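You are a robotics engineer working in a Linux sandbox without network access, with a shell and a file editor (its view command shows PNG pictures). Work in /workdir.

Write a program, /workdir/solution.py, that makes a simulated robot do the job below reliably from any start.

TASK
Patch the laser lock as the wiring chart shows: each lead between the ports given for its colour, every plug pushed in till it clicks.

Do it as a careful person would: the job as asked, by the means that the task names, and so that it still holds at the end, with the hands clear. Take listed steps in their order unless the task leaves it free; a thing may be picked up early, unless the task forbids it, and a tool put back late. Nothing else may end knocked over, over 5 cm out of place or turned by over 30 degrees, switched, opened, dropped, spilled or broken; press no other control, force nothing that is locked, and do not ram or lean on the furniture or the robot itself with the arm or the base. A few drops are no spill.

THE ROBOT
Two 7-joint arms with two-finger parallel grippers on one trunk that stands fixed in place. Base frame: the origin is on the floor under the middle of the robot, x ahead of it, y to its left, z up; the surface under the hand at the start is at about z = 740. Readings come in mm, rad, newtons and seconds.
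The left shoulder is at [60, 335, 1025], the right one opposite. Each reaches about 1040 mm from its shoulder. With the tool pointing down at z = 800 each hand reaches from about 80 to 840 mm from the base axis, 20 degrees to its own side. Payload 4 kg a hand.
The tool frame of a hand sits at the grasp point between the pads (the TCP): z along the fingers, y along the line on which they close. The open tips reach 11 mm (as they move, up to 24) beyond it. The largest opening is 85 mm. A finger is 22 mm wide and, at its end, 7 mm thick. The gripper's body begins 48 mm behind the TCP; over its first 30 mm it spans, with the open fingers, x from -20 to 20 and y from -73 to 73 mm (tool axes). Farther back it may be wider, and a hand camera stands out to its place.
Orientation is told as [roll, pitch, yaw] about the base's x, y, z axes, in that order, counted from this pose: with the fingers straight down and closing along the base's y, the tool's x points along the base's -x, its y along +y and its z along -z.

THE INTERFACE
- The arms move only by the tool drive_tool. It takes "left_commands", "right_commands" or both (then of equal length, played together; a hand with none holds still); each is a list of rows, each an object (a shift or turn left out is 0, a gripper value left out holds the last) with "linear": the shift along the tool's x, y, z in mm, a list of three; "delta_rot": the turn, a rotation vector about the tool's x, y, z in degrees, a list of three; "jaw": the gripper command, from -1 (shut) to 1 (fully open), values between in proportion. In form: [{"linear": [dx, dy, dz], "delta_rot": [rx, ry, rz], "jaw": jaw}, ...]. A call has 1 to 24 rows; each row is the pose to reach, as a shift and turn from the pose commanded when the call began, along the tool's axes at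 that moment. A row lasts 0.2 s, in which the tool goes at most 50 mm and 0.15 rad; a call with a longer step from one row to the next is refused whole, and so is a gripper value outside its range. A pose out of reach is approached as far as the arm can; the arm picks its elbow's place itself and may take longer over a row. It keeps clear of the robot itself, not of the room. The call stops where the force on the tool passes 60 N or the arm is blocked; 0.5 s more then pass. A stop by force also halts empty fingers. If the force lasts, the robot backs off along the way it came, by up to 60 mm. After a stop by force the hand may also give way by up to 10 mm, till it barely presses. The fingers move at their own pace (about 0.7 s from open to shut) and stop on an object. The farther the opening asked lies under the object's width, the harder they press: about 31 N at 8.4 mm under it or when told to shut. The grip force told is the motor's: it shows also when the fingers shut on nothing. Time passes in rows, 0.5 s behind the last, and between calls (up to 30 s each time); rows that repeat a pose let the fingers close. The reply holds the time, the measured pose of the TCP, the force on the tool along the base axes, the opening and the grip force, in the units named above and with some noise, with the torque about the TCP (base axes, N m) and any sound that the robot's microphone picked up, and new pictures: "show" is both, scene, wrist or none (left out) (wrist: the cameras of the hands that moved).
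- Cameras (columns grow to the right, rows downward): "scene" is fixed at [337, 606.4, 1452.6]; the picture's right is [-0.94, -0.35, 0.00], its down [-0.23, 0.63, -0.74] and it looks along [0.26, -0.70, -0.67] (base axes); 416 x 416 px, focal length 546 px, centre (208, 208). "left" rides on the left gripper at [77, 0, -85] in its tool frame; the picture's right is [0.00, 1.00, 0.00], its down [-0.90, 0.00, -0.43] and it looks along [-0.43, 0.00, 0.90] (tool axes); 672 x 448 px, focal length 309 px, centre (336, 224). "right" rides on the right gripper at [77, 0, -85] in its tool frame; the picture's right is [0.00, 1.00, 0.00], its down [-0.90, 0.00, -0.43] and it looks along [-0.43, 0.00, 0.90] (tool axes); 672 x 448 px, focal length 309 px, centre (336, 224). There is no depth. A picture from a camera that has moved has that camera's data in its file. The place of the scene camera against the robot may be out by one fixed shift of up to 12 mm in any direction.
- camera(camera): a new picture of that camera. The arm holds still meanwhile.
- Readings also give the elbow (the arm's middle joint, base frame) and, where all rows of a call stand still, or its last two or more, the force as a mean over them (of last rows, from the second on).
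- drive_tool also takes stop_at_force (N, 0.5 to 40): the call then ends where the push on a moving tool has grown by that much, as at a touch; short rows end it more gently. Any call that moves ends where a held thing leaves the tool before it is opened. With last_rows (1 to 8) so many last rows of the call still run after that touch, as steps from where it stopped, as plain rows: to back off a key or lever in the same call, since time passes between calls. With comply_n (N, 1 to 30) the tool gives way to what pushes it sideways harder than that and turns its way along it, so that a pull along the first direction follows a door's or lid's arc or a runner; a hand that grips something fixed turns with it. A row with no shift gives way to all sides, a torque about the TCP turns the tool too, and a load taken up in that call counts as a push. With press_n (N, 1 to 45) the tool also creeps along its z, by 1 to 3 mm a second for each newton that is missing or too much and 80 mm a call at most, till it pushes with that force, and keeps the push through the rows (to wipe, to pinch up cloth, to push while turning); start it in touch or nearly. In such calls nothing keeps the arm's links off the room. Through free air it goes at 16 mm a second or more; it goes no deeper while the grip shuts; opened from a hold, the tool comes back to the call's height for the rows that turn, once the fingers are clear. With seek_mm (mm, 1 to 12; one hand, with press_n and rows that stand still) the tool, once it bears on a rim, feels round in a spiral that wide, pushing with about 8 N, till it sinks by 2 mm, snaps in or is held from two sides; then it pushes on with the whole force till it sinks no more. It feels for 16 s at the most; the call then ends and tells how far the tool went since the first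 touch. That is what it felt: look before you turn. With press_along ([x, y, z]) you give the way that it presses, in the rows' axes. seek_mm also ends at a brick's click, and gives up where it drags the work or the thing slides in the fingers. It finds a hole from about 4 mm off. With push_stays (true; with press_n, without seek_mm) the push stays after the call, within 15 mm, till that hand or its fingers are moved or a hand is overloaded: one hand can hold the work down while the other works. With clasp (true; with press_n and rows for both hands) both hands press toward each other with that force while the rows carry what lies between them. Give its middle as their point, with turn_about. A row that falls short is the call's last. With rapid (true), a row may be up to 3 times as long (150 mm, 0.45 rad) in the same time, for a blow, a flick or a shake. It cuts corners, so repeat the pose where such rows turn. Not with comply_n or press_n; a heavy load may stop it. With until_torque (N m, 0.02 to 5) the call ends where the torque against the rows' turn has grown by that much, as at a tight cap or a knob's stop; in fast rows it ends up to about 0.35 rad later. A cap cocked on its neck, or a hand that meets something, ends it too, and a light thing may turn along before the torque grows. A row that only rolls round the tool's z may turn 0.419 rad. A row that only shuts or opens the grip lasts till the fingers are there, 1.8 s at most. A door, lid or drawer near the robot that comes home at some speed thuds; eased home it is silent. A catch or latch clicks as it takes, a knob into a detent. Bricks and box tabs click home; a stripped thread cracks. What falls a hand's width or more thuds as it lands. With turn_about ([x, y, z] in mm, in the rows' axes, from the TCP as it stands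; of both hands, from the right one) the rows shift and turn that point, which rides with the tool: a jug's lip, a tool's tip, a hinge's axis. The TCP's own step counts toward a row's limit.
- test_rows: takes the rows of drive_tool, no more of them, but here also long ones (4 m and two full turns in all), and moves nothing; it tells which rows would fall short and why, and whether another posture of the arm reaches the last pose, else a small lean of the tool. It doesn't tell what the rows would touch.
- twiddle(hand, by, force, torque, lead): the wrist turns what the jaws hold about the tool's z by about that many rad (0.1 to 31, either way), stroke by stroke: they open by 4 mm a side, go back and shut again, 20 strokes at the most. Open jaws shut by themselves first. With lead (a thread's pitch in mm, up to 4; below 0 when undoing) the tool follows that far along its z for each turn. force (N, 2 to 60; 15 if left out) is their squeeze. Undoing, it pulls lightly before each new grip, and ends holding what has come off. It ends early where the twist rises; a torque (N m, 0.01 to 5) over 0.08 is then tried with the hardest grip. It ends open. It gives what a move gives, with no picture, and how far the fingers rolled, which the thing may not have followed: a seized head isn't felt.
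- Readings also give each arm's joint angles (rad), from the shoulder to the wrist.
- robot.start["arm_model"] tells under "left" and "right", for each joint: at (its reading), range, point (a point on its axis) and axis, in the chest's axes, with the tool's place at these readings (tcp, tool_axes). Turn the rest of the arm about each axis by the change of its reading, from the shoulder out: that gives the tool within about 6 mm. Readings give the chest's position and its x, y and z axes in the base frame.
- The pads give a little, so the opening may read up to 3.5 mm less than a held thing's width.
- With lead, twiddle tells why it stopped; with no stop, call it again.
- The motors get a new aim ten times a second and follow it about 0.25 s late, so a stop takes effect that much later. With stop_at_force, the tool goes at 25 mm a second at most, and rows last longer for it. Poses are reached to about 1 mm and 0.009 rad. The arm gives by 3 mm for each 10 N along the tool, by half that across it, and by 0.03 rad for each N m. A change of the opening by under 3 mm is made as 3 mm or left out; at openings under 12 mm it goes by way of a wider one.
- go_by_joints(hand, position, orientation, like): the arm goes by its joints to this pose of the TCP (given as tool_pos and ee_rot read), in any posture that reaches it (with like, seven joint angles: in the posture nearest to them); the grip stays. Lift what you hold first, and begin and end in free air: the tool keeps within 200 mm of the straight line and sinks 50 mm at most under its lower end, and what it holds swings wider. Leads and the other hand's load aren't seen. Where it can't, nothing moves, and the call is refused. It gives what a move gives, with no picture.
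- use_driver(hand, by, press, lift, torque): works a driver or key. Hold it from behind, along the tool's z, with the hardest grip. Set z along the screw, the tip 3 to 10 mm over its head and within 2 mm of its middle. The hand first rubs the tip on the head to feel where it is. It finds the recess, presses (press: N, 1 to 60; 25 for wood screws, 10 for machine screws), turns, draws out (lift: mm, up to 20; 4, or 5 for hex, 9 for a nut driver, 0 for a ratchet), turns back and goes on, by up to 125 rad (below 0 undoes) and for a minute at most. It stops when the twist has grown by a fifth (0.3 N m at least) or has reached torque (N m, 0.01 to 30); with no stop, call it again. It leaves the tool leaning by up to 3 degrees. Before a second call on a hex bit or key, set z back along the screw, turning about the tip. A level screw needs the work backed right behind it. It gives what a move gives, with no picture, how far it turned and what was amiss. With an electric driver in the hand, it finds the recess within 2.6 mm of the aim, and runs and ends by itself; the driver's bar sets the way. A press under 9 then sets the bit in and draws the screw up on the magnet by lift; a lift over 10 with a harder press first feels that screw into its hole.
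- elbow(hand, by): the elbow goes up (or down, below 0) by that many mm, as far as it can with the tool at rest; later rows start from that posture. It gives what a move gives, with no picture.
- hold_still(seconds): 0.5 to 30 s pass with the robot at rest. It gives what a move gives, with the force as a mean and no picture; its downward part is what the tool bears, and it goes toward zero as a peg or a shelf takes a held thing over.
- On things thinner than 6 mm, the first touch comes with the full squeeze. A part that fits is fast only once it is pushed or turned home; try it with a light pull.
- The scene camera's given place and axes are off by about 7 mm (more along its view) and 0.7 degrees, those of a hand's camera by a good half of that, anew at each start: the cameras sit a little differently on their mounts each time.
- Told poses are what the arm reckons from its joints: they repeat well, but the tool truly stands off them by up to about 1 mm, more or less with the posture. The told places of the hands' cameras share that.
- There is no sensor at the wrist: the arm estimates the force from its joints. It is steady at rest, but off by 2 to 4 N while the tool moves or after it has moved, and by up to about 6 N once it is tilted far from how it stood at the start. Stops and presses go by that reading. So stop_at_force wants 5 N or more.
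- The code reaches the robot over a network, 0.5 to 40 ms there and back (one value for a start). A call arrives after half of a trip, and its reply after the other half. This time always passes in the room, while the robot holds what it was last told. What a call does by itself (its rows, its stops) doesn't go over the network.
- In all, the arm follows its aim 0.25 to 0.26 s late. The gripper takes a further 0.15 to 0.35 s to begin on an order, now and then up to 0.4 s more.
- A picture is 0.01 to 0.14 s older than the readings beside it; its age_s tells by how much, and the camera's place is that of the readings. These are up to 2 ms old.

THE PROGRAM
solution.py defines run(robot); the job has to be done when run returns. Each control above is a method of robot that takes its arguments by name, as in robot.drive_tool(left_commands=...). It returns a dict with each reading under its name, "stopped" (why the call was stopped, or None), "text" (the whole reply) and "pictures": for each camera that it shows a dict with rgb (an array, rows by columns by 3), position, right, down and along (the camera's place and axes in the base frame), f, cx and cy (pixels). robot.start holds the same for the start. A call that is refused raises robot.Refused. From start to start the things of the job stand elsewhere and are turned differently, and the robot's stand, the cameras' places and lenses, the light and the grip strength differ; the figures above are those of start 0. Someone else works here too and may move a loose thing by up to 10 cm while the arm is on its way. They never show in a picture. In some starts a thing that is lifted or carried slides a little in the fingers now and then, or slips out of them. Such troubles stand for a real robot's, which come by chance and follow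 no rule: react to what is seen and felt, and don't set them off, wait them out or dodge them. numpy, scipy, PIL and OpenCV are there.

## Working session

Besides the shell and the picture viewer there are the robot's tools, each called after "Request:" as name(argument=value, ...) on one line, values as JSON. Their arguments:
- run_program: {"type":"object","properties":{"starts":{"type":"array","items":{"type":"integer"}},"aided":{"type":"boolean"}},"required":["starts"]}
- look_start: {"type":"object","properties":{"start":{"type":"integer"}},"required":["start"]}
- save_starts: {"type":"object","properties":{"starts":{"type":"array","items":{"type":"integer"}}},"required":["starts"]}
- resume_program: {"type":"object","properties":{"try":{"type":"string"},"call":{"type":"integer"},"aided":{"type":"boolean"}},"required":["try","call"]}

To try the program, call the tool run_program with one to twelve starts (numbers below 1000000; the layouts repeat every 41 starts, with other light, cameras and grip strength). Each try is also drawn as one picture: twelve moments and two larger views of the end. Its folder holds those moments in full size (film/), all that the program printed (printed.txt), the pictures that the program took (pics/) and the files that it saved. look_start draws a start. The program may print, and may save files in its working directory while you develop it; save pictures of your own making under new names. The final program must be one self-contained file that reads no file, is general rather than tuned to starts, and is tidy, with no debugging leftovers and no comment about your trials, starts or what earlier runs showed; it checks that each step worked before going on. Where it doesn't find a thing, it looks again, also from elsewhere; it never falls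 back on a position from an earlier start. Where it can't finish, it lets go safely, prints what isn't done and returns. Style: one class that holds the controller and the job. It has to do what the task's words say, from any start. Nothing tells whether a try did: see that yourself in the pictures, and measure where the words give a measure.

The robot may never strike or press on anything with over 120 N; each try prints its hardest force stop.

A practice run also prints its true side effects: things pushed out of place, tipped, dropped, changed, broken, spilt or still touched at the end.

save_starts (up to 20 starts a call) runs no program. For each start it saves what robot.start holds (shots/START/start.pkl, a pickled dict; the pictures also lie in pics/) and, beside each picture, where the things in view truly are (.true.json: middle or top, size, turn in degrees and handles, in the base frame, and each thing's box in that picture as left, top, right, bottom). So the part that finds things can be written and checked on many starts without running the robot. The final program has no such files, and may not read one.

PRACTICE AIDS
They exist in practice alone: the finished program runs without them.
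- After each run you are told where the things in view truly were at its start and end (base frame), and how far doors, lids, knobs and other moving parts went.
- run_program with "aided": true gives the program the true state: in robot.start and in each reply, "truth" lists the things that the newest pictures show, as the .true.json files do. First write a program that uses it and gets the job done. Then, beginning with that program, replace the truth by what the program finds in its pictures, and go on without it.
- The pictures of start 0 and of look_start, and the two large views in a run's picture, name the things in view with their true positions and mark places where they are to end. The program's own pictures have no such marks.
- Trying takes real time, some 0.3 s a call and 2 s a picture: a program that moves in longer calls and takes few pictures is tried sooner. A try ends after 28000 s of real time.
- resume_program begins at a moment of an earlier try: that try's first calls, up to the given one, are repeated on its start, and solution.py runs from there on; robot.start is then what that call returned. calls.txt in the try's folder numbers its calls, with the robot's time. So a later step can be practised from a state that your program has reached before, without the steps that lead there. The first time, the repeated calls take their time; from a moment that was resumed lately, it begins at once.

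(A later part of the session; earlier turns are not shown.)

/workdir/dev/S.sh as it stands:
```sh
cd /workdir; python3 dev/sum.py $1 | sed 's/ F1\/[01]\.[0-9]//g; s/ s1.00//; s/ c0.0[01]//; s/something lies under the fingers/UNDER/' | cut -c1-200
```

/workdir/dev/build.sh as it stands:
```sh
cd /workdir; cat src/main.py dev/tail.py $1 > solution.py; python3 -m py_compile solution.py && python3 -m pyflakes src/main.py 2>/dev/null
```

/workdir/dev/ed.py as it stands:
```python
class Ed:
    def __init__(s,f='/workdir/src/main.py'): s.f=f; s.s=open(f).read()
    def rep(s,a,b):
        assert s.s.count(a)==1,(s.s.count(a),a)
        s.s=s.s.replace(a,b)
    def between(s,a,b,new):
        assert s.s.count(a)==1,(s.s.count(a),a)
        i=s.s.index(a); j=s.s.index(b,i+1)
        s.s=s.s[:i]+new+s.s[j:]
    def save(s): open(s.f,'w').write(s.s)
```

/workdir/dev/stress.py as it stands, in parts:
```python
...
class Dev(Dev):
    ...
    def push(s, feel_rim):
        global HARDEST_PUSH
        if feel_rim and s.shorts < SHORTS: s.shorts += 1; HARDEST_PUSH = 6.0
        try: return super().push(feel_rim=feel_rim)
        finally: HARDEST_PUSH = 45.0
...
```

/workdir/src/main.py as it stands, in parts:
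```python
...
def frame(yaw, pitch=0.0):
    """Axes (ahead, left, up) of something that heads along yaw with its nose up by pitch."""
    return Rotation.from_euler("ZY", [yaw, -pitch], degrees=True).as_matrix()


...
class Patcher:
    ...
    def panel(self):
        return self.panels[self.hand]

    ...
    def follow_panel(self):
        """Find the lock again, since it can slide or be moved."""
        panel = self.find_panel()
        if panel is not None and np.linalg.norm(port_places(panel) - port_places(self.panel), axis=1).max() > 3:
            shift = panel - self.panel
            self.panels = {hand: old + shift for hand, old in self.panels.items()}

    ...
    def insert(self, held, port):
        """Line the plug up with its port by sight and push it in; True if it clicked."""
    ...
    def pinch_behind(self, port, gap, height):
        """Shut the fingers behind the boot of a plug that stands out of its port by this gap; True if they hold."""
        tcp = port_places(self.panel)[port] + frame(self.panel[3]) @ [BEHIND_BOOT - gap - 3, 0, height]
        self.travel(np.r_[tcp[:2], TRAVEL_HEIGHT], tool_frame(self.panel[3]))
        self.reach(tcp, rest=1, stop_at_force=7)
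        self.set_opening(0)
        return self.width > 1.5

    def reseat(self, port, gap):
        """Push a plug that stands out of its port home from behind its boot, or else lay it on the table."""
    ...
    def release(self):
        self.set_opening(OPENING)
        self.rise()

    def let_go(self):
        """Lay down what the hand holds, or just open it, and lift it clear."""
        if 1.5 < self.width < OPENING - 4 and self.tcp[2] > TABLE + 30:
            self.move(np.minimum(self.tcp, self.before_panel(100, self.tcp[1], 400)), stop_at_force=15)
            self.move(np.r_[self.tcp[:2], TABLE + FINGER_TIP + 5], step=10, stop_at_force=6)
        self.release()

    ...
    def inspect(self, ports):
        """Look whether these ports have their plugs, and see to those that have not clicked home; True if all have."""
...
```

```bash
cd /workdir; bash dev/S.sh 024; grep -n -A32 "PRESS\|SLIDETEST" runs/024_start26/log.txt | sed 's/ q\[.*\]//' | cut -c1-150 | head -230
```

```text
== 024_start26

 #6 b[529, 185] y58 ->3l H(-7,23,-8) H(-8,24,-8) F17 adv10 ok
 #36 g[511, -200] y-27 ->5r H(-8,22,-8) H(-9,22,-8) F17 adv9 ok
 #66 g[485, -255] y-60 ->7r H(-8,22,-7) H(-8,23,-1) F23 adv10 ok
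 #96 r[609, -76] y-1 s0.70 c0.02 ->6r TUG STOP#104 !#104 the red lead is caught.
 #115 r[608, -76] y-1 s0.70 ->6r TUG STOP#124 !#124 the red lead is caught.
 #135 r[608, -75] y-2 s0.70 ->6r TUG !#142 the fingers missed the red lead.
 #153 r[603, -99] y-3 s0.70 c0.03 ->6r TUG !#159 the red plug is not where it was seen.
 #173 r[605, -50] y-3 s0.70 c0.03 ->6r TUG STOP#181 !#181 the red lead is caught.
 #201 r[605, -50] y-3 s0.70 c0.03 ->6r TUG STOP#206 !#206 UNDER at the red lead.
 #226 r[605, -50] y-3 s0.70 c0.03 ->6r TUG STOP#231 STOP#234 !#234 the red lead is caught. THUD#239 F1/8.0 FOLLOW [-4.1  1.7  0.  -1. ]
 #244 r[414, -129] y-78 ->6r H(-7,22,-7) H(-8,23,-3) F22 adv13 ok G1:0.9 G2:0.5 G3:0.4 G4:0.7 G5:0.1 G6:-1.3 G7:-0.4 G8:-0.2 PINCH7 F34 adv22 SHORT F1/17.9 FOLLOW [ 9.1 -2.3  0.   2.4] PINCH7 F38 adv2
372:SLIDETEST 8
373-      #281 drive r t743.7 p[563.1, -157.6, 888.8] r[ 0.1  0.  -0.6] F[ 1.6 -0.2 -0.4] w23.2
374-      #282 drive r t748.1 p[562.8, -157.0, 798.2] r[ 0.   0.  -0.6] F[ 2.2  1.1 -0.6] w23.2
375-      #283 drive r t749.6 p[562.6, -156.9, 798.2] r[ 0.   0.  -0.6] F[ 1.9  1.4 -0.4] w6.8
376-  PINCH7
377-  PUSH
378-      #284 drive r t751.3 p[562.9, -156.3, 797.7] r[ 0.   0.8 -0.4] F[-9.8  0.1  1.6] w6.8
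379-      #285 drive r t752.6 p[563.2, -156.3, 797.2] r[-0.1  1.2 -0.3] F[-15.    0.2   1.1] w6.8
380-      #286 drive r t753.9 p[563.6, -156.1, 797.3] r[-0.2  1.7 -0.2] F[-21.6  -0.3   1.9] w6.8
381-      #287 drive r t755.2 p[563.7, -156.1, 797.3] r[-0.2  1.9 -0.1] F[-25.5   0.    2.6] w6.8
382-      #288 drive r t756.5 p[564.8, -156.2, 797.3] r[-0.4  2.2 -0.1] F[-27.9  -1.4   3.5] w6.8
383-      #289 drive r t757.8 p[568.1, -156.6, 797.2] r[-0.4  2.3  0. ] F[-28.1  -0.4   3. ] w6.8
384-      #290 drive r t759.1 p[569.0, -156.2, 796.9] r[-0.3  2.5  0.1] F[-32.2  -1.5   4.3] w6.8
385-      #291 drive r t760.4 p[571.4, -156.9, 797.8] r[-0.3  2.4  0.2] F[-32.8  -2.1   5.2] w6.8
386-      #292 drive r t761.7 p[574.5, -157.5, 798.7] r[-0.3  2.4  0.2] F[-32.9  -2.5   3.9] w6.8
387-      #293 drive r t763.0 p[576.6, -158.1, 798.9] r[-0.4  2.4  0.2] F[-32.6  -3.9   4.2] w6.8
388-      #294 drive r t764.3 p[579.5, -158.6, 798.9] r[-0.4  2.4  0.4] F[-33.9  -2.5   3.4] w6.8
389-      #295 drive r t765.6 p[585.6, -159.7, 798.9] r[-0.3  2.1  0.3] F[-30.4  -3.4   3.8] w6.8
390-      #296 drive r t767.3 p[584.9, -159.1, 798.0] r[ 0.   0.5 -0.3] F[-1.2  0.1  0.7] w6.8
391-  PUSHED short
392-      #297 drive r t768.8 p[586.0, -159.3, 798.6] r[ 0.   0.  -0.3] F[ 0.7 -0.4 -0.3] w22.9
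393-      #298 drive r t770.1 p[585.6, -158.8, 890.3] r[ 0.1 -0.1 -0.3] F[1.2 1.4 0.3] w22.9
394-      #299 drive r t772.6 p[400.1, 0.0, 980.4] r[  0.  -34.7  -0.1] F[0.9 1.1 0.1] w85.1
395-      #300 LOOK find_panel
396-  F1/17.9
397-  FOLLOW [ 9.1 -2.3  0.   2.4]
398-      #301 go_by r t777.1 p[449.8, -400.1, 1030.0] r[0.1 0.2 0. ] F[1. 1. 0.] w85.1
399-      #302 drive l t780.4 p[399.9, -0.9, 979.9] r[  0.1 -35.   -0.3] F[-1.8 -1.1  1.7] w84.8
400-      #303 LOOK find_panel
401-  F1/1.4
402:SLIDETEST 1
403-      #304 drive l t782.8 p[565.3, 160.2, 889.0] r[-0.1  0.   2.2] F[-0.5  0.6  1. ] w22.9
404-      #305 drive l t787.2 p[565.4, 160.0, 797.2] r[-0.1 -0.1  2.1] F[-1.5 -0.4  1.7] w22.9
405-      #306 drive l t788.9 p[565.3, 159.9, 797.2] r[-0.1 -0.1  2.2] F[-1.7 -0.5  1.7] w7.2
406-  PINCH7
407-  PUSH
408-      #307 drive l t790.6 p[565.5, 160.1, 796.9] r[0.  0.6 2.1] F[-12.9   0.5   3.8] w7.2
409-      #308 drive l t791.9 p[566.2, 160.0, 797.0] r[0.2 1.1 2.1] F[-17.7   1.8   3.9] w7.2
410-      #309 drive l t793.2 p[566.3, 160.3, 796.9] r[0.2 1.4 1.9] F[-24.    1.6   5.3] w7.2
411-      #310 drive l t794.5 p[566.5, 160.4, 796.8] r[0.3 1.8 1.9] F[-29.4   2.5   7. ] w7.2
412-      #311 drive l t795.8 p[567.0, 160.8, 796.6] r[0.3 2.1 1.8] F[-32.5   2.8   6.2] w7.2
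413-      #312 drive l t797.1 p[570.4, 161.4, 796.0] r[0.2 2.2 1.8] F[-32.1   2.2   4.2] w7.2
414-      #313 drive l t798.4 p[571.6, 161.4, 795.9] r[0.3 2.3 1.8] F[-34.6   2.8   4.6] w7.2
415-      #314 drive l t799.7 p[574.7, 162.5, 797.2] r[0.4 2.3 1.7] F[-35.3   3.    4.8] w6.8
416-      #315 drive l t801.0 p[578.1, 163.2, 797.5] r[0.4 2.1 1.7] F[-35.5   3.7   5.7] w6.8
417-      #316 drive l t802.3 p[581.9, 164.2, 797.5] r[0.4 2.1 1.7] F[-33.9   3.6   4.7] w6.8
418-      #317 drive l t803.6 p[582.0, 164.3, 797.5] r[0.4 2.3 1.5] F[-38.4   3.5   5.6] w6.8
419-      #318 drive l t804.9 p[593.6, 166.4, 797.6] r[0.3 1.5 1.9] F[-21.4   2.    0.6] w6.8
420-      #319 drive l t806.4 p[593.5, 166.3, 796.8] r[-0.1  0.3  2. ] F[-3.5 -1.4  0.9] w6.8
421-  PUSHED short
422-      #320 drive l t808.3 p[594.3, 166.3, 797.7] r[-0.1  0.3  2. ] F[-3.  -0.9  0.3] w22.9
423-      #321 drive l t809.6 p[594.2, 166.7, 890.1] r[-0.1  0.3  2. ] F[-0.6  0.1 -0.1] w22.9
424-      #322 drive l t812.1 p[400.2, -0.3, 980.8] r[ -0.2 -35.1   0.3] F[-1.7  0.1  1. ] w85.1
425-      #323 LOOK find_panel
426-  F1/25.4
427-  FOLLOW [13.7  3.2  0.  -3.2]
428-      #324 drive l t813.4 p[400.4, -0.3, 979.6] r[ -0.2 -35.1   0.3] F[-1.9  0.4  1. ] w85.1
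429-      #325 LOOK find_panel
430-  F1/0.4
431:SLIDETEST 4
432-      #326 drive l t815.6 p[585.9, 28.2, 889.0] r[ 0.1  0.2 -1.2] F[-0.2  0.3  1.2] w23.2
433-      #327 drive l t820.0 p[585.5, 27.6, 796.9] r[ 0.1  0.1 -1.1] F[-1.5 -0.1  2.1] w23.2
434-      #328 drive l t821.5 p[585.5, 28.3, 797.9] r[ 0.2  0.1 -1. ] F[-1.9  0.8  2.3] w6.8
435-  PINCH7
436-  PUSH
437-      #329 drive l t823.0 p[586.0, 28.3, 797.1] r[ 0.4  0.8 -1. ] F[-13.1   5.5   5.2] w6.8
438-      #330 drive l t824.3 p[586.2, 28.3, 797.0] r[ 0.4  1.2 -1.2] F[-17.4   5.    5.3] w6.8
439-      #331 drive l t825.6 p[586.4, 28.3, 797.1] r[ 0.5  1.6 -1.3] F[-22.8   6.4   6.5] w6.8
440-      #332 drive l t826.9 p[586.5, 28.3, 797.1] r[ 0.6  2.  -1.4] F[-28.5   8.3   8.1] w6.8
441-      #333 drive l t828.2 p[587.5, 28.4, 797.0] r[ 0.6  2.3 -1.4] F[-30.9   7.4   7. ] w6.8
442-      #334 drive l t829.5 p[590.1, 28.5, 796.9] r[ 0.6  2.4 -1.3] F[-31.2   7.2   6. ] w6.8
443-      #335 drive l t830.8 p[591.2, 28.9, 796.8] r[ 0.6  2.5 -1.4] F[-34.4   8.2   6.6] w6.8
444-      #336 drive l t832.1 p[591.5, 29.1, 796.9] r[ 0.6  2.9 -1.6] F[-39.    8.5   6.8] w6.8
445-      #337 drive l t833.4 p[591.7, 29.1, 797.1] r[ 0.7  3.3 -1.6] F[-40.8   8.4   7. ] w6.8
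446-      #338 drive l t834.7 p[591.8, 29.1, 797.4] r[ 0.6  3.8 -1.6] F[-41.3   8.    6.8] w6.8
447-      #339 drive l t836.0 p[592.1, 29.2, 797.8] r[ 0.6  4.4 -1.6] F[-41.3   7.6   5.8] w6.8
448-      #340 drive l t837.3 p[592.3, 29.6, 798.3] r[ 0.5  5.  -1.6] F[-41.5   7.    4.9] w6.8
449-      #341 drive l t838.6 p[592.6, 29.8, 798.7] r[ 0.5  5.5 -1.7] F[-41.9   6.7   4. ] w6.8
450-      #342 drive l t840.4 p[592.7, 30.2, 799.2] r[ 0.6  5.9 -1.6] F[-41.8   6.4   3.7] w6.8 stops so far: 1 stopped in row 4 (left hand): the arm 
451-      #343 drive l t841.5 p[592.7, 30.2, 799.2] r[ 0.6  5.9 -1.6] F[-5.2  2.   2.2] w6.8 stops so far: 1
452-  PUSHED short
453-      #344 drive l t843.4 p[592.8, 30.3, 799.2] r[ 0.6  5.9 -1.6] F[-1.8  0.1  0.5] w22.9 stops so far: 1
454-      #345 drive l t844.7 p[593.6, 29.6, 889.9] r[ 0.5  5.9 -1.7] F[-0.9 -0.8 -0.4] w22.9 stops so far: 1
455-      #346 drive l t847.1 p[400.9, 0.6, 980.0] r[ -0.3 -34.9  -0.1] F[-2.7 -0.3  1.3] w85.1 stops so far: 1
456-      #347 LOOK find_panel
457-  F1/0.4
458-      #348 go_by l t851.7 p[450.3, 400.4, 1029.9] r[0.1 0.  0. ] F[-0.1  0.4  0.7] w85.1 stops so far: 1
```

```bash
cd /workdir; python3 - <<'E'
import sys; sys.path.insert(0,'dev')
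from ed import Ed
e=Ed()
e.rep('''        self.filled = set()
''','''        self.filled = set()
        self.doubtful = set()
''')
e.between('''    def reseat(self, port, gap):''','''    def release(self):''','''    def reseat(self, port, gap):
        """Push a plug that is not home in its port on from behind its boot, or else lay it on the table."""
        self.filled.discard(port)
        self.doubtful.add(port)
        if gap > 7:
            self.pinch_behind(port, min(gap, 8), 0)
        elif self.pinch_behind(port, gap, 15) and self.push(port, feel_rim=False) == "click":
            self.release()
        self.let_go()

''')
e.between('''    def push(self, feel_rim):''','''        axes = frame(self.panel[3])
        start, idle''','''    def push(self, port, feel_rim):
        """Push a plug into its port step by step, giving way to the sides, then take the load off the arm.

        Tells "click", "rim" if the pin stands on the port's rim and gives no way, or else "short".
        """
        self.doubtful.add(port)
''')
e.rep('''            step = axes @ np.r_[3.0, -0.1 * np.array(sideways)]
''','''            step = axes @ np.r_[3.0, -0.25 * np.array(sideways)]
        if outcome == "click":
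            self.doubtful.remove(port)
            self.filled.add(port)
''')
e.rep('''"""Line the plug up with its port by sight and push it in; True if it clicked."""''','''"""Line the plug up with its port by sight and push it in."""''')
e.rep('''            outcome = self.push(feel_rim=True)
            if outcome != "rim":
                return outcome == "click"
''','''            if self.push(port, feel_rim=True) != "rim":
                return
''')
e.rep('''        if self.insert(held, port):
            self.filled.add(port)
        self.release()
        if port not in self.filled:
            self.follow_panel()
            self.inspect([port])
''','''        self.insert(held, port)
        self.release()
''')
e.rep('''            if gap is None:
                # Only''','''            if gap is None:
                self.doubtful.discard(port)
                # Only''')
e.rep('''                if len(self.filled) < len(self.wired):
''','''                if self.doubtful:
                    self.inspect([min(self.doubtful)])
                elif len(self.filled) < len(self.wired):
''')
e.save()
E
bash dev/build.sh; cat dev/stress.py
```

```text
# ===== stress: deliberate drops and short pushes =====
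class Dev(Dev):
    drops = 0; shorts = 0; armed = False
    def bring(s, held, port):
        if not hasattr(s, 'rng'): s.rng = np.random.default_rng(int(abs(s.panel[0] * 1000)))
        s.armed = s.drops < DROPS and s.rng.random() < 0.55; s.k = 0
        try: super().bring(held, port)
        finally: s.armed = False
    def carry(s, tcp, tool, **o):
        if s.armed:
            s.k += 1
            if s.k >= 2 and (o.get('rest') or s.rng.random() < 0.7):
                s.armed = False; s.drops += 1; f = s.rng.uniform(0.2, 1)
                t = s.tool @ Rotation.from_rotvec(f * turn_between(s.tool, tool), degrees=True).as_matrix()
                super().carry(s.tcp + f * (tcp - s.tcp), t)
                s.set_opening(OPENING); raise Setback('DEVDROP')
        super().carry(tcp, tool, **o)
    def push(s, feel_rim):
        global HARDEST_PUSH
        if feel_rim and s.shorts < SHORTS: s.shorts += 1; HARDEST_PUSH = 6.0
        try: return super().push(feel_rim=feel_rim)
        finally: HARDEST_PUSH = 45.0
DROPS, SHORTS = 5, 1
```

Request:
run_program(starts=[22,26])

```text
start 22: the program ran to its end; ended at 535 s after 347 calls; force stops 0; side effects: none; picture: runs/025_start22/film.png
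truly, at the start (base frame, mm): yellow patch lead middle [305.0, -26.0, 743.0]; yellow plug middle [414.0, 7.0, 746.0], turned -90.0 degrees; yellow plug middle [414.0, -59.0, 746.0], turned -90.0 degrees; blue patch lead middle [278.0, 186.0, 743.0]; blue plug middle [388.0, 154.0, 746.0], turned -123.0 degrees; blue plug middle [352.0, 99.0, 746.0], turned -123.0 degrees; green patch lead middle [323.0, -280.0, 743.0]; green plug middle [413.0, -209.0, 746.0], turned -69.0 degrees; green plug middle [437.0, -270.0, 746.0], turned -69.0 degrees; red patch lead middle [292.0, -116.0, 743.0]; red plug middle [405.0, -94.0, 746.0], turned -95.0 degrees; red plug middle [398.0, -159.0, 746.0], turned -95.0 degrees; coil spacer middle [530.0, -437.0, 779.0], turned -90.0 degrees; coil spacer middle [530.0, -485.0, 779.0], turned -90.0 degrees; trap coil middle [400.0, -479.0, 749.0], turned -86.0 degrees; coil spacer middle [530.0, -533.0, 779.0], turned -90.0 degrees
truly, at the end (base frame, mm): yellow patch lead middle [386.0, 60.0, 764.0]; yellow plug middle [490.0, 129.0, 782.0], turned -88.0 degrees; yellow plug middle [493.0, -8.0, 782.0], turned -90.0 degrees; blue patch lead middle [384.0, 58.0, 761.0]; blue plug middle [491.0, 84.0, 781.0], turned -90.0 degrees; blue plug middle [492.0, 37.0, 781.0], turned -88.0 degrees; green patch lead middle [388.0, -104.0, 763.0]; green plug middle [493.0, -54.0, 783.0], turned -89.0 degrees; green plug middle [495.0, -146.0, 782.0], turned -89.0 degrees; red patch lead middle [388.0, -150.0, 762.0]; red plug middle [494.0, -100.0, 782.0], turned -89.0 degrees; red plug middle [496.0, -192.0, 782.0], turned -89.0 degrees; heat shield middle [490.0, 385.0, 797.0], turned -90.0 degrees; coil spacer middle [530.0, -437.0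, 779.0], turned -90.0 degrees; coil spacer middle [530.0, -485.0, 779.0], turned -90.0 degrees; steel nozzle middle [365.0, 360.0, 762.0], turned -90.0 degrees
8 filled; t 534.8 ; notes 0

start 26: the program ran to its end; ended at 636 s after 410 calls; force stops 0; side effects: none; picture: runs/025_start26/film.png
truly, at the start (base frame, mm): yellow patch lead middle [412.0, 53.0, 744.0]; yellow plug middle [495.0, 126.0, 746.0], turned -74.0 degrees; yellow plug middle [533.0, 60.0, 746.0], turned -69.0 degrees; blue patch lead middle [415.0, 197.0, 743.0]; blue plug middle [515.0, 252.0, 746.0], turned -78.0 degrees; blue plug middle [529.0, 187.0, 746.0], turned -78.0 degrees; green patch lead middle [402.0, -179.0, 743.0]; green plug middle [515.0, -199.0, 746.0], turned -117.0 degrees; green plug middle [485.0, -258.0, 746.0], turned -117.0 degrees; red patch lead middle [414.0, 26.0, 745.0]; red plug middle [529.0, 1.0, 747.0], turned -115.0 degrees; red plug middle [493.0, -52.0, 746.0], turned -121.0 degrees; steel nozzle middle [465.0, 410.0, 762.0], turned -90.0 degrees; heat shield middle [590.0, 435.0, 797.0], turned -90.0 degrees; nozzle gasket middle [445.0, 490.0, 759.0], turned -90.0 degrees; gasket peg middle [445.0, 490.0, 751.0], turned -90.0 degrees
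truly, at the end (base frame, mm): yellow patch lead middle [504.0, 58.0, 766.0]; yellow plug middle [598.0, 25.0, 781.0], turned -87.0 degrees; blue patch lead middle [495.0, 87.0, 772.0]; blue plug middle [597.0, 117.0, 782.0], turned -88.0 degrees; blue plug middle [597.0, 72.0, 783.0], turned -94.0 degrees; green patch lead middle [493.0, -67.0, 764.0]; green plug middle [599.0, -21.0, 782.0], turned -89.0 degrees; green plug middle [601.0, -112.0, 782.0], turned -89.0 degrees; red patch lead middle [506.0, -79.0, 762.0]; red plug middle [600.0, -66.0, 782.0], turned -90.0 degrees; red plug middle [601.0, -158.0, 781.0], turned -91.0 degrees; steel nozzle middle [465.0, 410.0, 762.0], turned -90.0 degrees; heat shield middle [590.0, 435.0, 797.0], turned -90.0 degrees; trap coil middle [500.0, -430.0, 749.0], turned -86.0 degrees; gasket peg middle [445.0, 490.0, 751.0], turned -90.0 degrees; coil spacer middle [630.0, -387.0, 779.0], turned -90.0 degrees
8 filled; t 636.5 ; notes 1
```

```bash
cd /workdir; bash dev/S.sh 025; grep -m1 -A22 "^  PUSH$" runs/025_start22/log.txt | sed 's/ q\[.*\]//' | cut -c1-150
```

```text
== 025_start22
 WIRING ok
 #29 b[348, 100] y-33 ->3l H(-6,23,-10) H(-7,24,-7) F24 adv12 ok
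 #61 b[392, 160] y26 ->2l H(-5,23,-12) H(-6,24,-9) F25 adv10 ok
 #92 y[411, 7] y-0 ->1l H(-5,22,-12) H(-5,22,-11) F15 adv8 ok
 #122 y[414, -54] y-34 ->4l H(-5,21,-12) H(-6,21,-10) F24 adv9 ok
 #152 g[410, -209] y22 ->5r H(-7,23,-10) H(-7,23,-7) F30 adv14 SHORT G5:-0.5 PRESS PINCH7 STOP#206 F35 adv4 SHORT G5:None
 #219 r[397, -158] y-5 ->8r H(-6,22,-10) H(-7,23,-8) F16 adv10 ok
 #248 g[441, -259] y-37 ->7r H(-6,23,-9) H(-7,24,-8) F29 adv14 ok
 #282 r[407, -89] y17 ->6r H(-6,22,-11) H(-7,23,-9) F25 adv11 ok
 #313 g[431, -51] y24 ->5r H(-5,22,-10) H(-6,23,-4) F24 adv10 ok F1/27.2 FOLLOW [-13.3  -0.5   0.    3.8] G1:None G2:-19.5 G3:-16.9 G4:-14.4 G5:-12.2 G6:-9.0 G7:-5.6 G8:-2.9
== 025_start26
 WIRING ok
 #29 y[492, 124] y17 ->1l H(-6,22,-9) H(-7,23,-8) F29 adv10 ok
 #60 y[531, 53] y25 ->4l H(-5,21,-10) H(-6,22,-10) F17 adv9 ok
 #89 b[512, 251] y12 ->2l H(-6,22,-9) H(-7,23,-7) STOP#121 F34 adv10 SHORT G2:3.8 PRESS PINCH7 F21 adv6 ok
 #143 r[489, -54] y-32 ->8r H(-7,20,-10) H(-8,21,-8) F23 adv12 ok
 #175 r[543, -8] y-39 ->6r H(-5,20,-17) H(-8,22,-12) F16 adv9 RIM F17 adv7 RIM F21 adv9 RIM F20 adv6 RIM F25 adv9 RIM STOP#239 !#239 the plug could not be carried on. G6:None
 #251 g[512, -200] y-27 ->5r H(-7,21,-10) H(-9,22,-8) F20 adv11 ok
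 #281 g[485, -255] y-59 ->7r H(-8,22,-7) H(-8,23,-6) F33 adv11 SHORT G7:1.5 PRESS PINCH7 F20 adv5 ok
 #332 r[533, -73] y-18 ->6r H(-5,20,-24) H(-6,20,-24) F19 adv11 SHORT G6:2.5 PRESS PINCH7 F11 adv4 ok
 #377 b[531, 184] y50 ->3l H(-7,22,-10) H(-7,23,-8) F17 adv10 ok F1/2.0 G1:-0.9 G2:-0.8 G3:-1.4 G4:-1.1 G5:-1.6 G6:-1.8 G7:-1.8 G8:-1.3
  PUSH
      #46 drive l t82.6 p[470.6, 36.4, 804.9] r[ 0.  -6.8  0.7] F[-1.2 -0.1  0. ] w12.9
      #47 drive l t83.9 p[472.6, 37.1, 805.1] r[ 0.  -6.7  0.7] F[-3.7  1.  -1.5] w12.9
      #48 drive l t85.2 p[474.2, 37.1, 805.1] r[ 0.  -6.5  0.6] F[-7.2  1.5  0.1] w12.9
      #49 drive l t86.5 p[474.5, 37.3, 805.1] r[ 0.  -6.3  0.5] F[-10.1   1.1   0.7] w12.9
      #50 drive l t87.8 p[475.1, 37.2, 804.9] r[ 0.1 -6.4  0.6] F[-15.3   1.1   1.9] w12.9
      #51 drive l t89.1 p[475.6, 37.2, 804.8] r[ 0.2 -6.2  0.6] F[-19.5   1.1   1.5] w12.9
      #52 drive l t90.4 p[476.0, 37.1, 804.7] r[ 0.2 -5.9  0.5] F[-23.1   1.6   1.7] w12.9
      #53 drive l t91.7 p[477.5, 37.1, 804.3] r[ 0.2 -5.7  0.4] F[-23.9   2.1   1.9] w12.9
      #54 drive l t93.0 p[482.5, 37.5, 803.4] r[ 0.1 -5.7  0.4] F[-22.8   0.5   0.3] w12.9 heard: snap
      #55 drive l t94.5 p[482.3, 37.2, 802.9] r[ 0.  -6.9  0.9] F[-4.9  0.1 -2. ] w12.9
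  PUSHED click
      #56 drive l t96.4 p[482.3, 37.2, 803.0] r[ 0.  -6.9  0.9] F[-1.4  0.1  0.1] w22.8
      #57 drive l t97.7 p[481.9, 37.2, 890.1] r[-0.1 -6.9  0.9] F[-0.4  0.6 -1. ] w22.8
      #58 drive l t99.7 p[399.5, -0.6, 980.0] r[ -0.1 -35.2   0.2] F[-1.7  1.   0.2] w85.1
      #59 LOOK find_panel
  F1/0.3
      #60 drive l t101.6 p[444.4, -30.5, 1010.0] r[ 0.1 -0.1 -0.2] F[-0.9  0.2 -0.4] w23.2
      #61 LOOK survey
   seen red [ 395.2 -158.5  746.4] yaw -5 pitch 0.2 score 1.00 0.003 
   seen red [401.1 -93.  746.5] yaw -5 pitch 0.2 score 1.00 0.000 
   seen green [ 409.9 -209.2  746.5] yaw 22 pitch 0.2 score 1.00 0.000 
   seen green [ 434.2 -270.7  746.5] yaw 22 pitch 0.4 score 1.00 0.000 
```

```bash
cd /workdir; d=runs/025_start22; awk '/#16[5-9] /,/#216 /' $d/log.txt | sed 's/ q\[.*\]//' | cut -c1-190 | head -75
```

```text
      #165 drive r t269.0 p[444.5, -54.9, 838.7] r[-0.1 -9.9  0.9] F[-0.2 -0.8  0.6] w12.9
      #166 drive r t271.6 p[444.7, -54.8, 802.8] r[ 0.  -9.9  0.9] F[-0.5 -0.6  1. ] w12.9
      #167 LOOK insert
  HELD [-7.1  1.1 23.3] tilt -7.0 prior [-6.7  0.9 22.6] green [455.7 -53.5 781.1] yaw 1 pitch 2.9 score 0.70 0.000 
      #168 drive r t273.5 p[468.2, -55.0, 804.3] r[-0.2 -7.3  0.7] F[-0.5 -0.3 -0.8] w12.9
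  PUSH
      #169 drive r t275.0 p[474.4, -55.2, 804.5] r[-0.2 -7.3  0.7] F[-0.3 -0.2  0. ] w12.9
      #170 drive r t276.3 p[476.2, -54.6, 804.6] r[-0.2 -7.   0.8] F[-3.  -1.2  0.1] w13.3
      #171 drive r t277.6 p[477.4, -54.6, 804.6] r[-0.2 -6.8  0.9] F[-5.2 -0.9  0. ] w13.3
      #172 drive r t278.9 p[477.9, -54.6, 804.7] r[-0.2 -6.6  0.9] F[-8.8 -1.4  1. ] w13.3
      #173 drive r t280.2 p[478.5, -54.5, 804.6] r[-0.3 -6.4  0.9] F[-13.2  -3.    1.8] w12.9
      #174 drive r t281.6 p[478.9, -54.7, 804.8] r[-0.3 -5.9  1.1] F[-17.7  -1.7   1. ] w12.9
      #175 drive r t282.9 p[479.1, -54.4, 804.9] r[-0.3 -5.7  1.2] F[-21.4  -2.2   1.6] w12.9
      #176 drive r t284.1 p[479.8, -54.5, 805.0] r[-0.3 -5.3  1.4] F[-25.5  -1.7   0.5] w12.9
      #177 drive r t285.5 p[481.9, -54.4, 804.7] r[-0.4 -5.1  1.3] F[-27.4  -2.6   0.6] w12.9
      #178 drive r t286.8 p[483.1, -54.5, 804.6] r[-0.3 -4.8  1.3] F[-28.8  -2.2   0. ] w12.9
      #179 drive r t288.1 p[483.5, -54.5, 804.7] r[-0.2 -4.4  1.2] F[-29.3  -1.1   0.7] w12.9
      #180 drive r t289.4 p[484.2, -54.3, 804.6] r[-0.2 -4.1  1.1] F[-29.8  -1.1   1.2] w12.9
      #181 drive r t290.7 p[484.6, -54.1, 804.7] r[-0.2 -3.5  0.8] F[-29.6  -2.5  -0.2] w12.9
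      #182 drive r t292.0 p[484.8, -53.8, 804.7] r[-0.1 -3.   0.6] F[-29.8  -2.4   0.1] w12.9
      #183 drive r t293.3 p[485.2, -53.9, 804.7] r[ 0.  -2.6  0.5] F[-29.7  -1.    0.1] w12.9
      #184 drive r t295.6 p[488.4, -54.2, 802.6] r[ 0.  -7.   0.6] F[ 4.6  1.9 -7.3] w12.9 heard: snap
  PUSHED short
      #185 drive r t297.7 p[488.4, -54.2, 802.6] r[-0.1 -7.   0.6] F[ 0.3  0.  -0. ] w22.8
      #186 drive r t299.2 p[487.9, -54.4, 890.7] r[ 0.  -7.   0.6] F[-0.6 -0.2 -0.4] w22.8
      #187 drive r t301.1 p[400.8, 0.1, 980.2] r[ -0.1 -35.    0.3] F[0.5 0.2 0.6] w85.1
      #188 LOOK find_panel
  F1/0.2
      #189 drive r t303.0 p[482.0, -53.4, 889.9] r[0.  0.1 0. ] F[ 0.6 -0.3 -0.6] w85.1
      #190 LOOK inspect
  G5:-0.5
  PRESS
      #191 drive r t304.7 p[464.6, -53.9, 889.7] r[-0.1 -0.1  0.8] F[ 0.2  0.2 -0.3] w23.6
      #192 drive r t309.1 p[464.1, -53.4, 797.1] r[-0.1 -0.1  0.8] F[-0.3  0.6  0.5] w23.6
      #193 drive r t310.8 p[464.1, -53.5, 797.2] r[-0.1 -0.1  0.8] F[-0.4  0.5  0.4] w7.2
  PINCH7
  PUSH
      #194 drive r t312.3 p[464.3, -53.4, 797.0] r[-0.3  0.4  0.9] F[-10.1  -1.4   2.2] w7.2
      #195 drive r t313.6 p[464.7, -53.3, 796.6] r[-0.3  0.8  1. ] F[-15.2  -1.4   1.7] w7.2
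      #196 drive r t314.9 p[464.8, -53.8, 795.9] r[-0.3  1.2  1.2] F[-20.4  -1.6   1.3] w6.8
      #197 drive r t316.2 p[465.2, -54.1, 795.6] r[-0.5  1.6  1.3] F[-24.8  -2.6   1.5] w6.8
      #198 drive r t317.6 p[467.4, -54.6, 795.7] r[-0.5  1.7  1.4] F[-26.4  -3.5   1.4] w6.8
      #199 drive r t318.9 p[467.6, -54.7, 795.8] r[-0.5  1.9  1.5] F[-31.5  -2.8   1.8] w6.8
      #200 drive r t320.2 p[467.7, -54.7, 795.9] r[-0.4  2.2  1.5] F[-33.2  -3.    2.5] w6.8
      #201 drive r t321.5 p[467.9, -54.7, 795.9] r[-0.3  2.7  1.4] F[-33.   -2.4   0.3] w6.8
      #202 drive r t322.8 p[468.2, -54.6, 795.9] r[-0.2  3.2  1.2] F[-33.3  -2.3  -0.1] w6.8
      #203 drive r t324.1 p[468.4, -54.6, 796.0] r[-0.1  3.7  1. ] F[-33.8  -2.6   1.4] w6.8
      #204 drive r t325.4 p[468.5, -54.5, 796.2] r[0.1 4.2 0.8] F[-34.4  -2.7  -0.2] w6.8
      #205 drive r t326.7 p[468.6, -54.5, 796.3] r[0.2 4.6 0.8] F[-34.5  -1.9   1. ] w6.8
      #206 drive r t328.5 p[468.4, -54.2, 797.0] r[0.2 5.2 0.4] F[-34.7  -3.9   1.1] w6.8 stops so far: 1 stopped in row 4 (right hand): the arm was blocked; the commanded pose is now the me
      #207 drive r t329.6 p[468.4, -54.1, 796.9] r[0.2 5.2 0.4] F[-4.6 -1.5  2.4] w6.8 stops so far: 1
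  PUSHED short
      #208 drive r t332.6 p[407.7, -53.9, 796.0] r[0.2 5.2 0.5] F[ 0.6 -0.4  0. ] w6.8 heard: pop stops so far: 1
      #209 drive r t334.2 p[407.8, -53.7, 767.9] r[0.2 5.3 0.4] F[ 0.2 -0.6  1. ] w6.8 stops so far: 1
      #210 drive r t335.7 p[407.6, -53.7, 769.1] r[0.2 5.3 0.4] F[ 0.1 -0.4  1.1] w22.8 stops so far: 1
      #211 drive r t337.4 p[408.4, -53.4, 890.3] r[0.2 5.2 0.5] F[-0.2 -0.5  0.3] w22.8 stops so far: 1
      #212 drive r t339.7 p[400.3, -0.4, 979.9] r[ -0.2 -34.8   0.1] F[-0.3 -1.   1.7] w85.1 stops so far: 1
      #213 LOOK find_panel
  F1/0.1
      #214 drive r t341.6 p[482.3, -53.5, 889.7] r[0.1 0.2 0.2] F[ 0.7 -0.3  0.5] w85.1 stops so far: 1
      #215 LOOK inspect
  G5:None
      #216 drive r t343.8 p[400.3, 0.2, 979.9] r[  0.  -34.9  -0.1] F[-0.1 -1.5  0.7] w85.1 stops so far: 1
```

```bash
cd /workdir; d=runs/025_start26; awk '/#10[6-9] /,/#124 /' $d/log.txt | sed 's/ q\[.*\]//' | cut -c1-220 | head -25; echo ....; awk '/#19[0-9] /,/#241 /' $d/log.txt | sed 's/ q\[.*\]//' | cut -c1-150 | head -70
```

```text
      #106 drive l t174.3 p[575.7, 118.0, 806.0] r[ 0.1 -6.7  0.9] F[-0.9 -0.1 -0.7] w12.8
      #107 drive l t175.6 p[578.2, 118.1, 805.4] r[ 0.2 -6.7  0.9] F[-2.9  0.6  0.2] w12.8
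      #108 drive l t176.9 p[579.7, 118.0, 805.6] r[ 0.2 -6.4  0.9] F[-6.4  0.9  0.9] w12.8
      #109 drive l t178.2 p[580.4, 118.2, 805.8] r[ 0.  -6.5  0.8] F[-11.1   2.2   1.9] w12.8
      #110 drive l t179.5 p[580.6, 118.3, 806.0] r[ 0.1 -6.   0.6] F[-15.8   1.7   1.9] w12.8
      #111 drive l t180.8 p[581.0, 118.1, 805.8] r[ 0.2 -5.8  0.5] F[-19.5   2.4   2.9] w12.8
      #112 drive l t182.1 p[581.5, 118.2, 805.9] r[ 0.2 -5.4  0.4] F[-24.6   1.9   2.8] w12.8
      #113 drive l t183.4 p[582.1, 118.4, 805.9] r[ 0.1 -5.   0.2] F[-28.2   0.9   1.6] w12.8
      #114 drive l t184.7 p[582.4, 118.4, 806.1] r[ 0.1 -4.6  0.3] F[-31.3   2.5   2.9] w12.8
      #115 drive l t186.0 p[582.9, 118.4, 806.3] r[-0.1 -4.   0.4] F[-31.6   2.8   1.5] w12.8
      #116 drive l t187.3 p[583.3, 118.3, 806.5] r[-0.3 -3.4  0.6] F[-32.2   3.4   1.4] w12.8
      #117 drive l t188.6 p[583.6, 118.4, 806.6] r[-0.4 -3.1  0.6] F[-32.4   3.4   1.6] w12.8
      #118 drive l t189.9 p[584.0, 118.4, 806.7] r[-0.6 -2.5  0.7] F[-32.6   3.4   0.6] w12.8
      #119 drive l t191.2 p[584.5, 118.3, 806.8] r[-0.8 -2.   0.9] F[-33.4   3.8   0.4] w12.8
      #120 drive l t192.5 p[584.9, 118.3, 806.8] r[-0.9 -1.6  0.9] F[-33.9   3.7   0.9] w12.8
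      #121 drive l t194.3 p[585.7, 118.6, 806.8] r[-1.1 -1.   1. ] F[-33.9   4.    1.7] w12.8 stops so far: 1 stopped in row 4 (left hand): the arm was blocked; the commanded pose is now the measured one
      #122 drive l t195.4 p[585.7, 118.6, 806.8] r[-1.1 -1.   1. ] F[-4.  -0.6  0.7] w12.8 stops so far: 1
  PUSHED short
      #123 drive l t196.9 p[586.5, 118.4, 806.8] r[-1.1 -1.   1. ] F[-1.7 -0.7  0.1] w22.9 stops so far: 1
      #124 drive l t198.2 p[585.9, 118.1, 890.3] r[-1.2 -1.   0.9] F[-0.6  0.2 -0.2] w22.9 stops so far: 1
....
      #190 LOOK insert
  HELD [-7.8 -0.3 22.2] tilt -11.9 prior [-5.4 -0.7 20.3] red [563.3 -67.3 783. ] yaw -0 pitch 5.1 score 0.70 0.000 
      #191 drive r t304.5 p[572.8, -68.2, 804.2] r[  0.  -12.    1.1] F[ 0.3  1.1 -0.2] w12.8 stops so far: 1
  PUSH
      #192 drive r t306.0 p[578.6, -67.7, 804.3] r[  0.  -12.    1.1] F[0.  0.4 0.1] w12.8 stops so far: 1
      #193 drive r t307.3 p[581.7, -67.8, 804.4] r[  0.  -12.    1.1] F[ 0.2  1.1 -1.1] w12.8 stops so far: 1
      #194 drive r t308.6 p[584.1, -67.6, 804.8] r[  0.  -12.    1.1] F[-0.2  0.7  0.2] w12.8 stops so far: 1
      #195 drive r t309.9 p[586.5, -68.0, 803.5] r[ -0.1 -11.8   1.2] F[-1.7  0.4 -3.1] w12.8 stops so far: 1
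      #196 drive r t311.2 p[587.3, -67.7, 803.4] r[ -0.1 -11.7   1.2] F[-5.7 -1.3 -1.7] w12.8 stops so far: 1
      #197 drive r t312.5 p[587.7, -67.7, 803.4] r[ -0.1 -11.4   1.3] F[-10.9  -1.5   0.2] w12.8 stops so far: 1
      #198 drive r t313.8 p[587.8, -67.7, 803.6] r[ -0.2 -11.1   1.4] F[-16.4  -2.9   1.8] w12.8 stops so far: 1
      #199 drive r t315.1 p[587.6, -67.7, 803.2] r[ -0.1 -11.9   1.1] F[-2.7 -1.3 -1.4] w12.8 stops so far: 1
  PUSHED rim
      #200 drive r t316.6 p[573.2, -67.6, 807.5] r[  0.  -12.    1.1] F[ 1.6  0.8 -1.5] w12.8 stops so far: 1
  PUSH
      #201 drive r t318.1 p[578.5, -67.2, 807.2] r[  0.  -12.    1.1] F[ 0.1 -0.  -1.5] w12.8 stops so far: 1
      #202 drive r t319.4 p[581.3, -67.2, 807.6] r[  0.  -12.    1.1] F[ 0.8 -0.2 -0.3] w12.8 stops so far: 1
      #203 drive r t320.8 p[584.0, -67.9, 808.0] r[  0.  -12.    1.1] F[ 0.   0.5 -0.5] w12.8 stops so far: 1
      #204 drive r t322.1 p[585.2, -68.0, 807.8] r[ -0.1 -11.7   1.2] F[-4.2 -1.2  1.2] w12.8 stops so far: 1
      #205 drive r t323.4 p[585.3, -68.0, 807.9] r[ -0.2 -11.4   1.2] F[-7.8 -1.9  0.3] w12.8 stops so far: 1
      #206 drive r t324.6 p[585.5, -68.0, 808.1] r[ -0.2 -11.    1.3] F[-12.9  -2.3   1.2] w12.8 stops so far: 1
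      #207 drive r t325.9 p[585.6, -68.1, 808.3] r[ -0.1 -10.6   1.5] F[-17.4  -2.7   0.9] w12.8 stops so far: 1
      #208 drive r t327.4 p[585.2, -68.0, 808.3] r[  0.  -11.9   1.1] F[-2.  -0.1 -1.9] w12.8 stops so far: 1
  PUSHED rim
      #209 drive r t328.9 p[572.6, -67.2, 802.4] r[  0.  -12.    1.1] F[-0.4  0.4 -0.5] w12.8 stops so far: 1
  PUSH
      #210 drive r t330.4 p[578.7, -68.0, 802.2] r[  0.  -12.    1.1] F[ 0.5  0.1 -0.9] w12.8 stops so far: 1
      #211 drive r t331.8 p[581.6, -67.5, 802.2] r[  0.  -12.    1.1] F[ 1.2  0.3 -0.4] w12.8 stops so far: 1
      #212 drive r t333.1 p[584.3, -67.6, 802.7] r[  0.  -12.    1.1] F[0.4 0.8 0.2] w12.8 stops so far: 1
      #213 drive r t334.4 p[586.5, -67.8, 803.5] r[ -0.1 -12.1   1.1] F[-1.6 -0.3  1.7] w12.8 stops so far: 1
      #214 drive r t335.6 p[587.4, -67.9, 803.3] r[ -0.1 -11.8   1.2] F[-4.8 -1.6  1.3] w12.8 stops so far: 1
      #215 drive r t336.9 p[587.8, -67.9, 803.3] r[ -0.2 -11.4   1.2] F[-12.2  -2.4   2.2] w12.8 stops so far: 1
      #216 drive r t338.2 p[588.1, -67.9, 803.7] r[ -0.3 -11.1   1.4] F[-15.9  -2.1   2.8] w12.8 stops so far: 1
      #217 drive r t339.6 p[588.2, -68.0, 803.8] r[ -0.3 -10.8   1.6] F[-20.7  -2.4   3.9] w12.8 stops so far: 1
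      #218 drive r t341.1 p[587.8, -67.9, 803.3] r[ -0.1 -11.9   1.2] F[-2.  -0.9  1.3] w12.8 stops so far: 1
  PUSHED rim
      #219 drive r t342.6 p[572.8, -65.6, 805.1] r[  0.  -11.8   1. ] F[ 0.8  0.6 -0.5] w12.8 stops so far: 1
  PUSH
      #220 drive r t344.1 p[578.9, -65.1, 804.7] r[  0.  -11.8   1. ] F[ 1.2 -0.  -0.6] w12.8 stops so far: 1
      #221 drive r t345.4 p[581.7, -65.2, 805.1] r[  0.  -11.8   1. ] F[ 0.1 -0.4 -0.1] w12.8 stops so far: 1
      #222 drive r t346.7 p[584.3, -65.1, 805.1] r[  0.  -11.8   1. ] F[-0.6 -0.8 -0.1] w12.8 stops so far: 1
      #223 drive r t348.0 p[585.2, -64.9, 805.4] r[  0.  -11.5   1.1] F[-6.4 -0.4  0.8] w12.8 stops so far: 1
      #224 drive r t349.3 p[585.3, -64.9, 805.5] r[ -0.1 -11.3   1.1] F[-10.3  -1.4   1.8] w12.8 stops so far: 1
      #225 drive r t350.6 p[585.4, -64.8, 805.6] r[ -0.1 -11.    1.2] F[-15.5  -2.9   3.3] w12.8 stops so far: 1
      #226 drive r t351.9 p[585.6, -64.9, 805.8] r[ -0.1 -10.6   1.4] F[-19.8  -2.9   3.1] w12.8 stops so far: 1
      #227 drive r t353.4 p[585.2, -64.8, 805.2] r[  0.  -11.7   1. ] F[-1.7 -0.4 -0.4] w12.8 stops so far: 1
  PUSHED rim
      #228 drive r t354.9 p[572.7, -69.9, 804.9] r[  0.  -11.9   0.9] F[ 0.2  0.6 -1.4] w12.8 stops so far: 1
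  PUSH
      #229 drive r t356.4 p[578.9, -69.7, 804.6] r[  0.  -11.8   1. ] F[ 0.4 -0.9 -0.1] w12.8 stops so far: 1
      #230 drive r t357.7 p[581.5, -70.7, 804.7] r[  0.  -11.8   1. ] F[-0.   0.6 -0.8] w12.8 stops so far: 1
      #231 drive r t359.0 p[584.4, -70.6, 804.8] r[  0.  -11.8   1. ] F[ 0.8  0.6 -1.7] w12.8 stops so far: 1
      #232 drive r t360.3 p[586.3, -68.1, 803.7] r[  0.2 -11.5   1.2] F[-1.8  2.4 -3.6] w12.8 stops so far: 1
      #233 drive r t361.6 p[587.4, -68.0, 804.0] r[  0.1 -11.4   1.2] F[-4.7  1.2 -2.2] w12.8 stops so far: 1
      #234 drive r t362.9 p[587.7, -68.0, 804.0] r[  0.1 -11.1   1.2] F[-8.9  0.2 -1. ] w12.8 stops so far: 1
      #235 drive r t364.2 p[588.3, -68.0, 803.8] r[ -0.1 -10.9   1.3] F[-14.2  -1.5   1. ] w12.8 stops so far: 1
      #236 drive r t365.5 p[588.4, -67.9, 804.0] r[ -0.2 -10.5   1.4] F[-20.1  -3.3   2.9] w12.8 stops so far: 1
      #237 drive r t366.8 p[588.6, -68.0, 804.1] r[ -0.2 -10.1   1.5] F[-24.9  -2.4   2.4] w12.8 stops so far: 1
      #238 drive r t368.3 p[588.1, -67.8, 803.4] r[  0.  -11.6   1. ] F[-2.5 -0.6 -2.1] w12.8 stops so far: 1
  PUSHED rim
      #239 drive r t369.3 p[587.0, -67.9, 803.9] r[  0.  -11.6   1. ] F[-1.9  2.2 -2.5] w12.8 stops so far: 1 stopped in row 1 (right hand): the force
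PRINT Trying again: the plug could not be carried on.
      #240 drive r t372.8 p[514.4, -68.2, 804.0] r[  0.  -11.9   1. ] F[ 1.7  0.5 -0.7] w12.8 stops so far: 1
      #241 drive r t374.7 p[515.2, -68.5, 769.5] r[  0.  -11.8   0.9] F[ 0.7 -0.5 -1.6] w12.8 stops so far: 1
```

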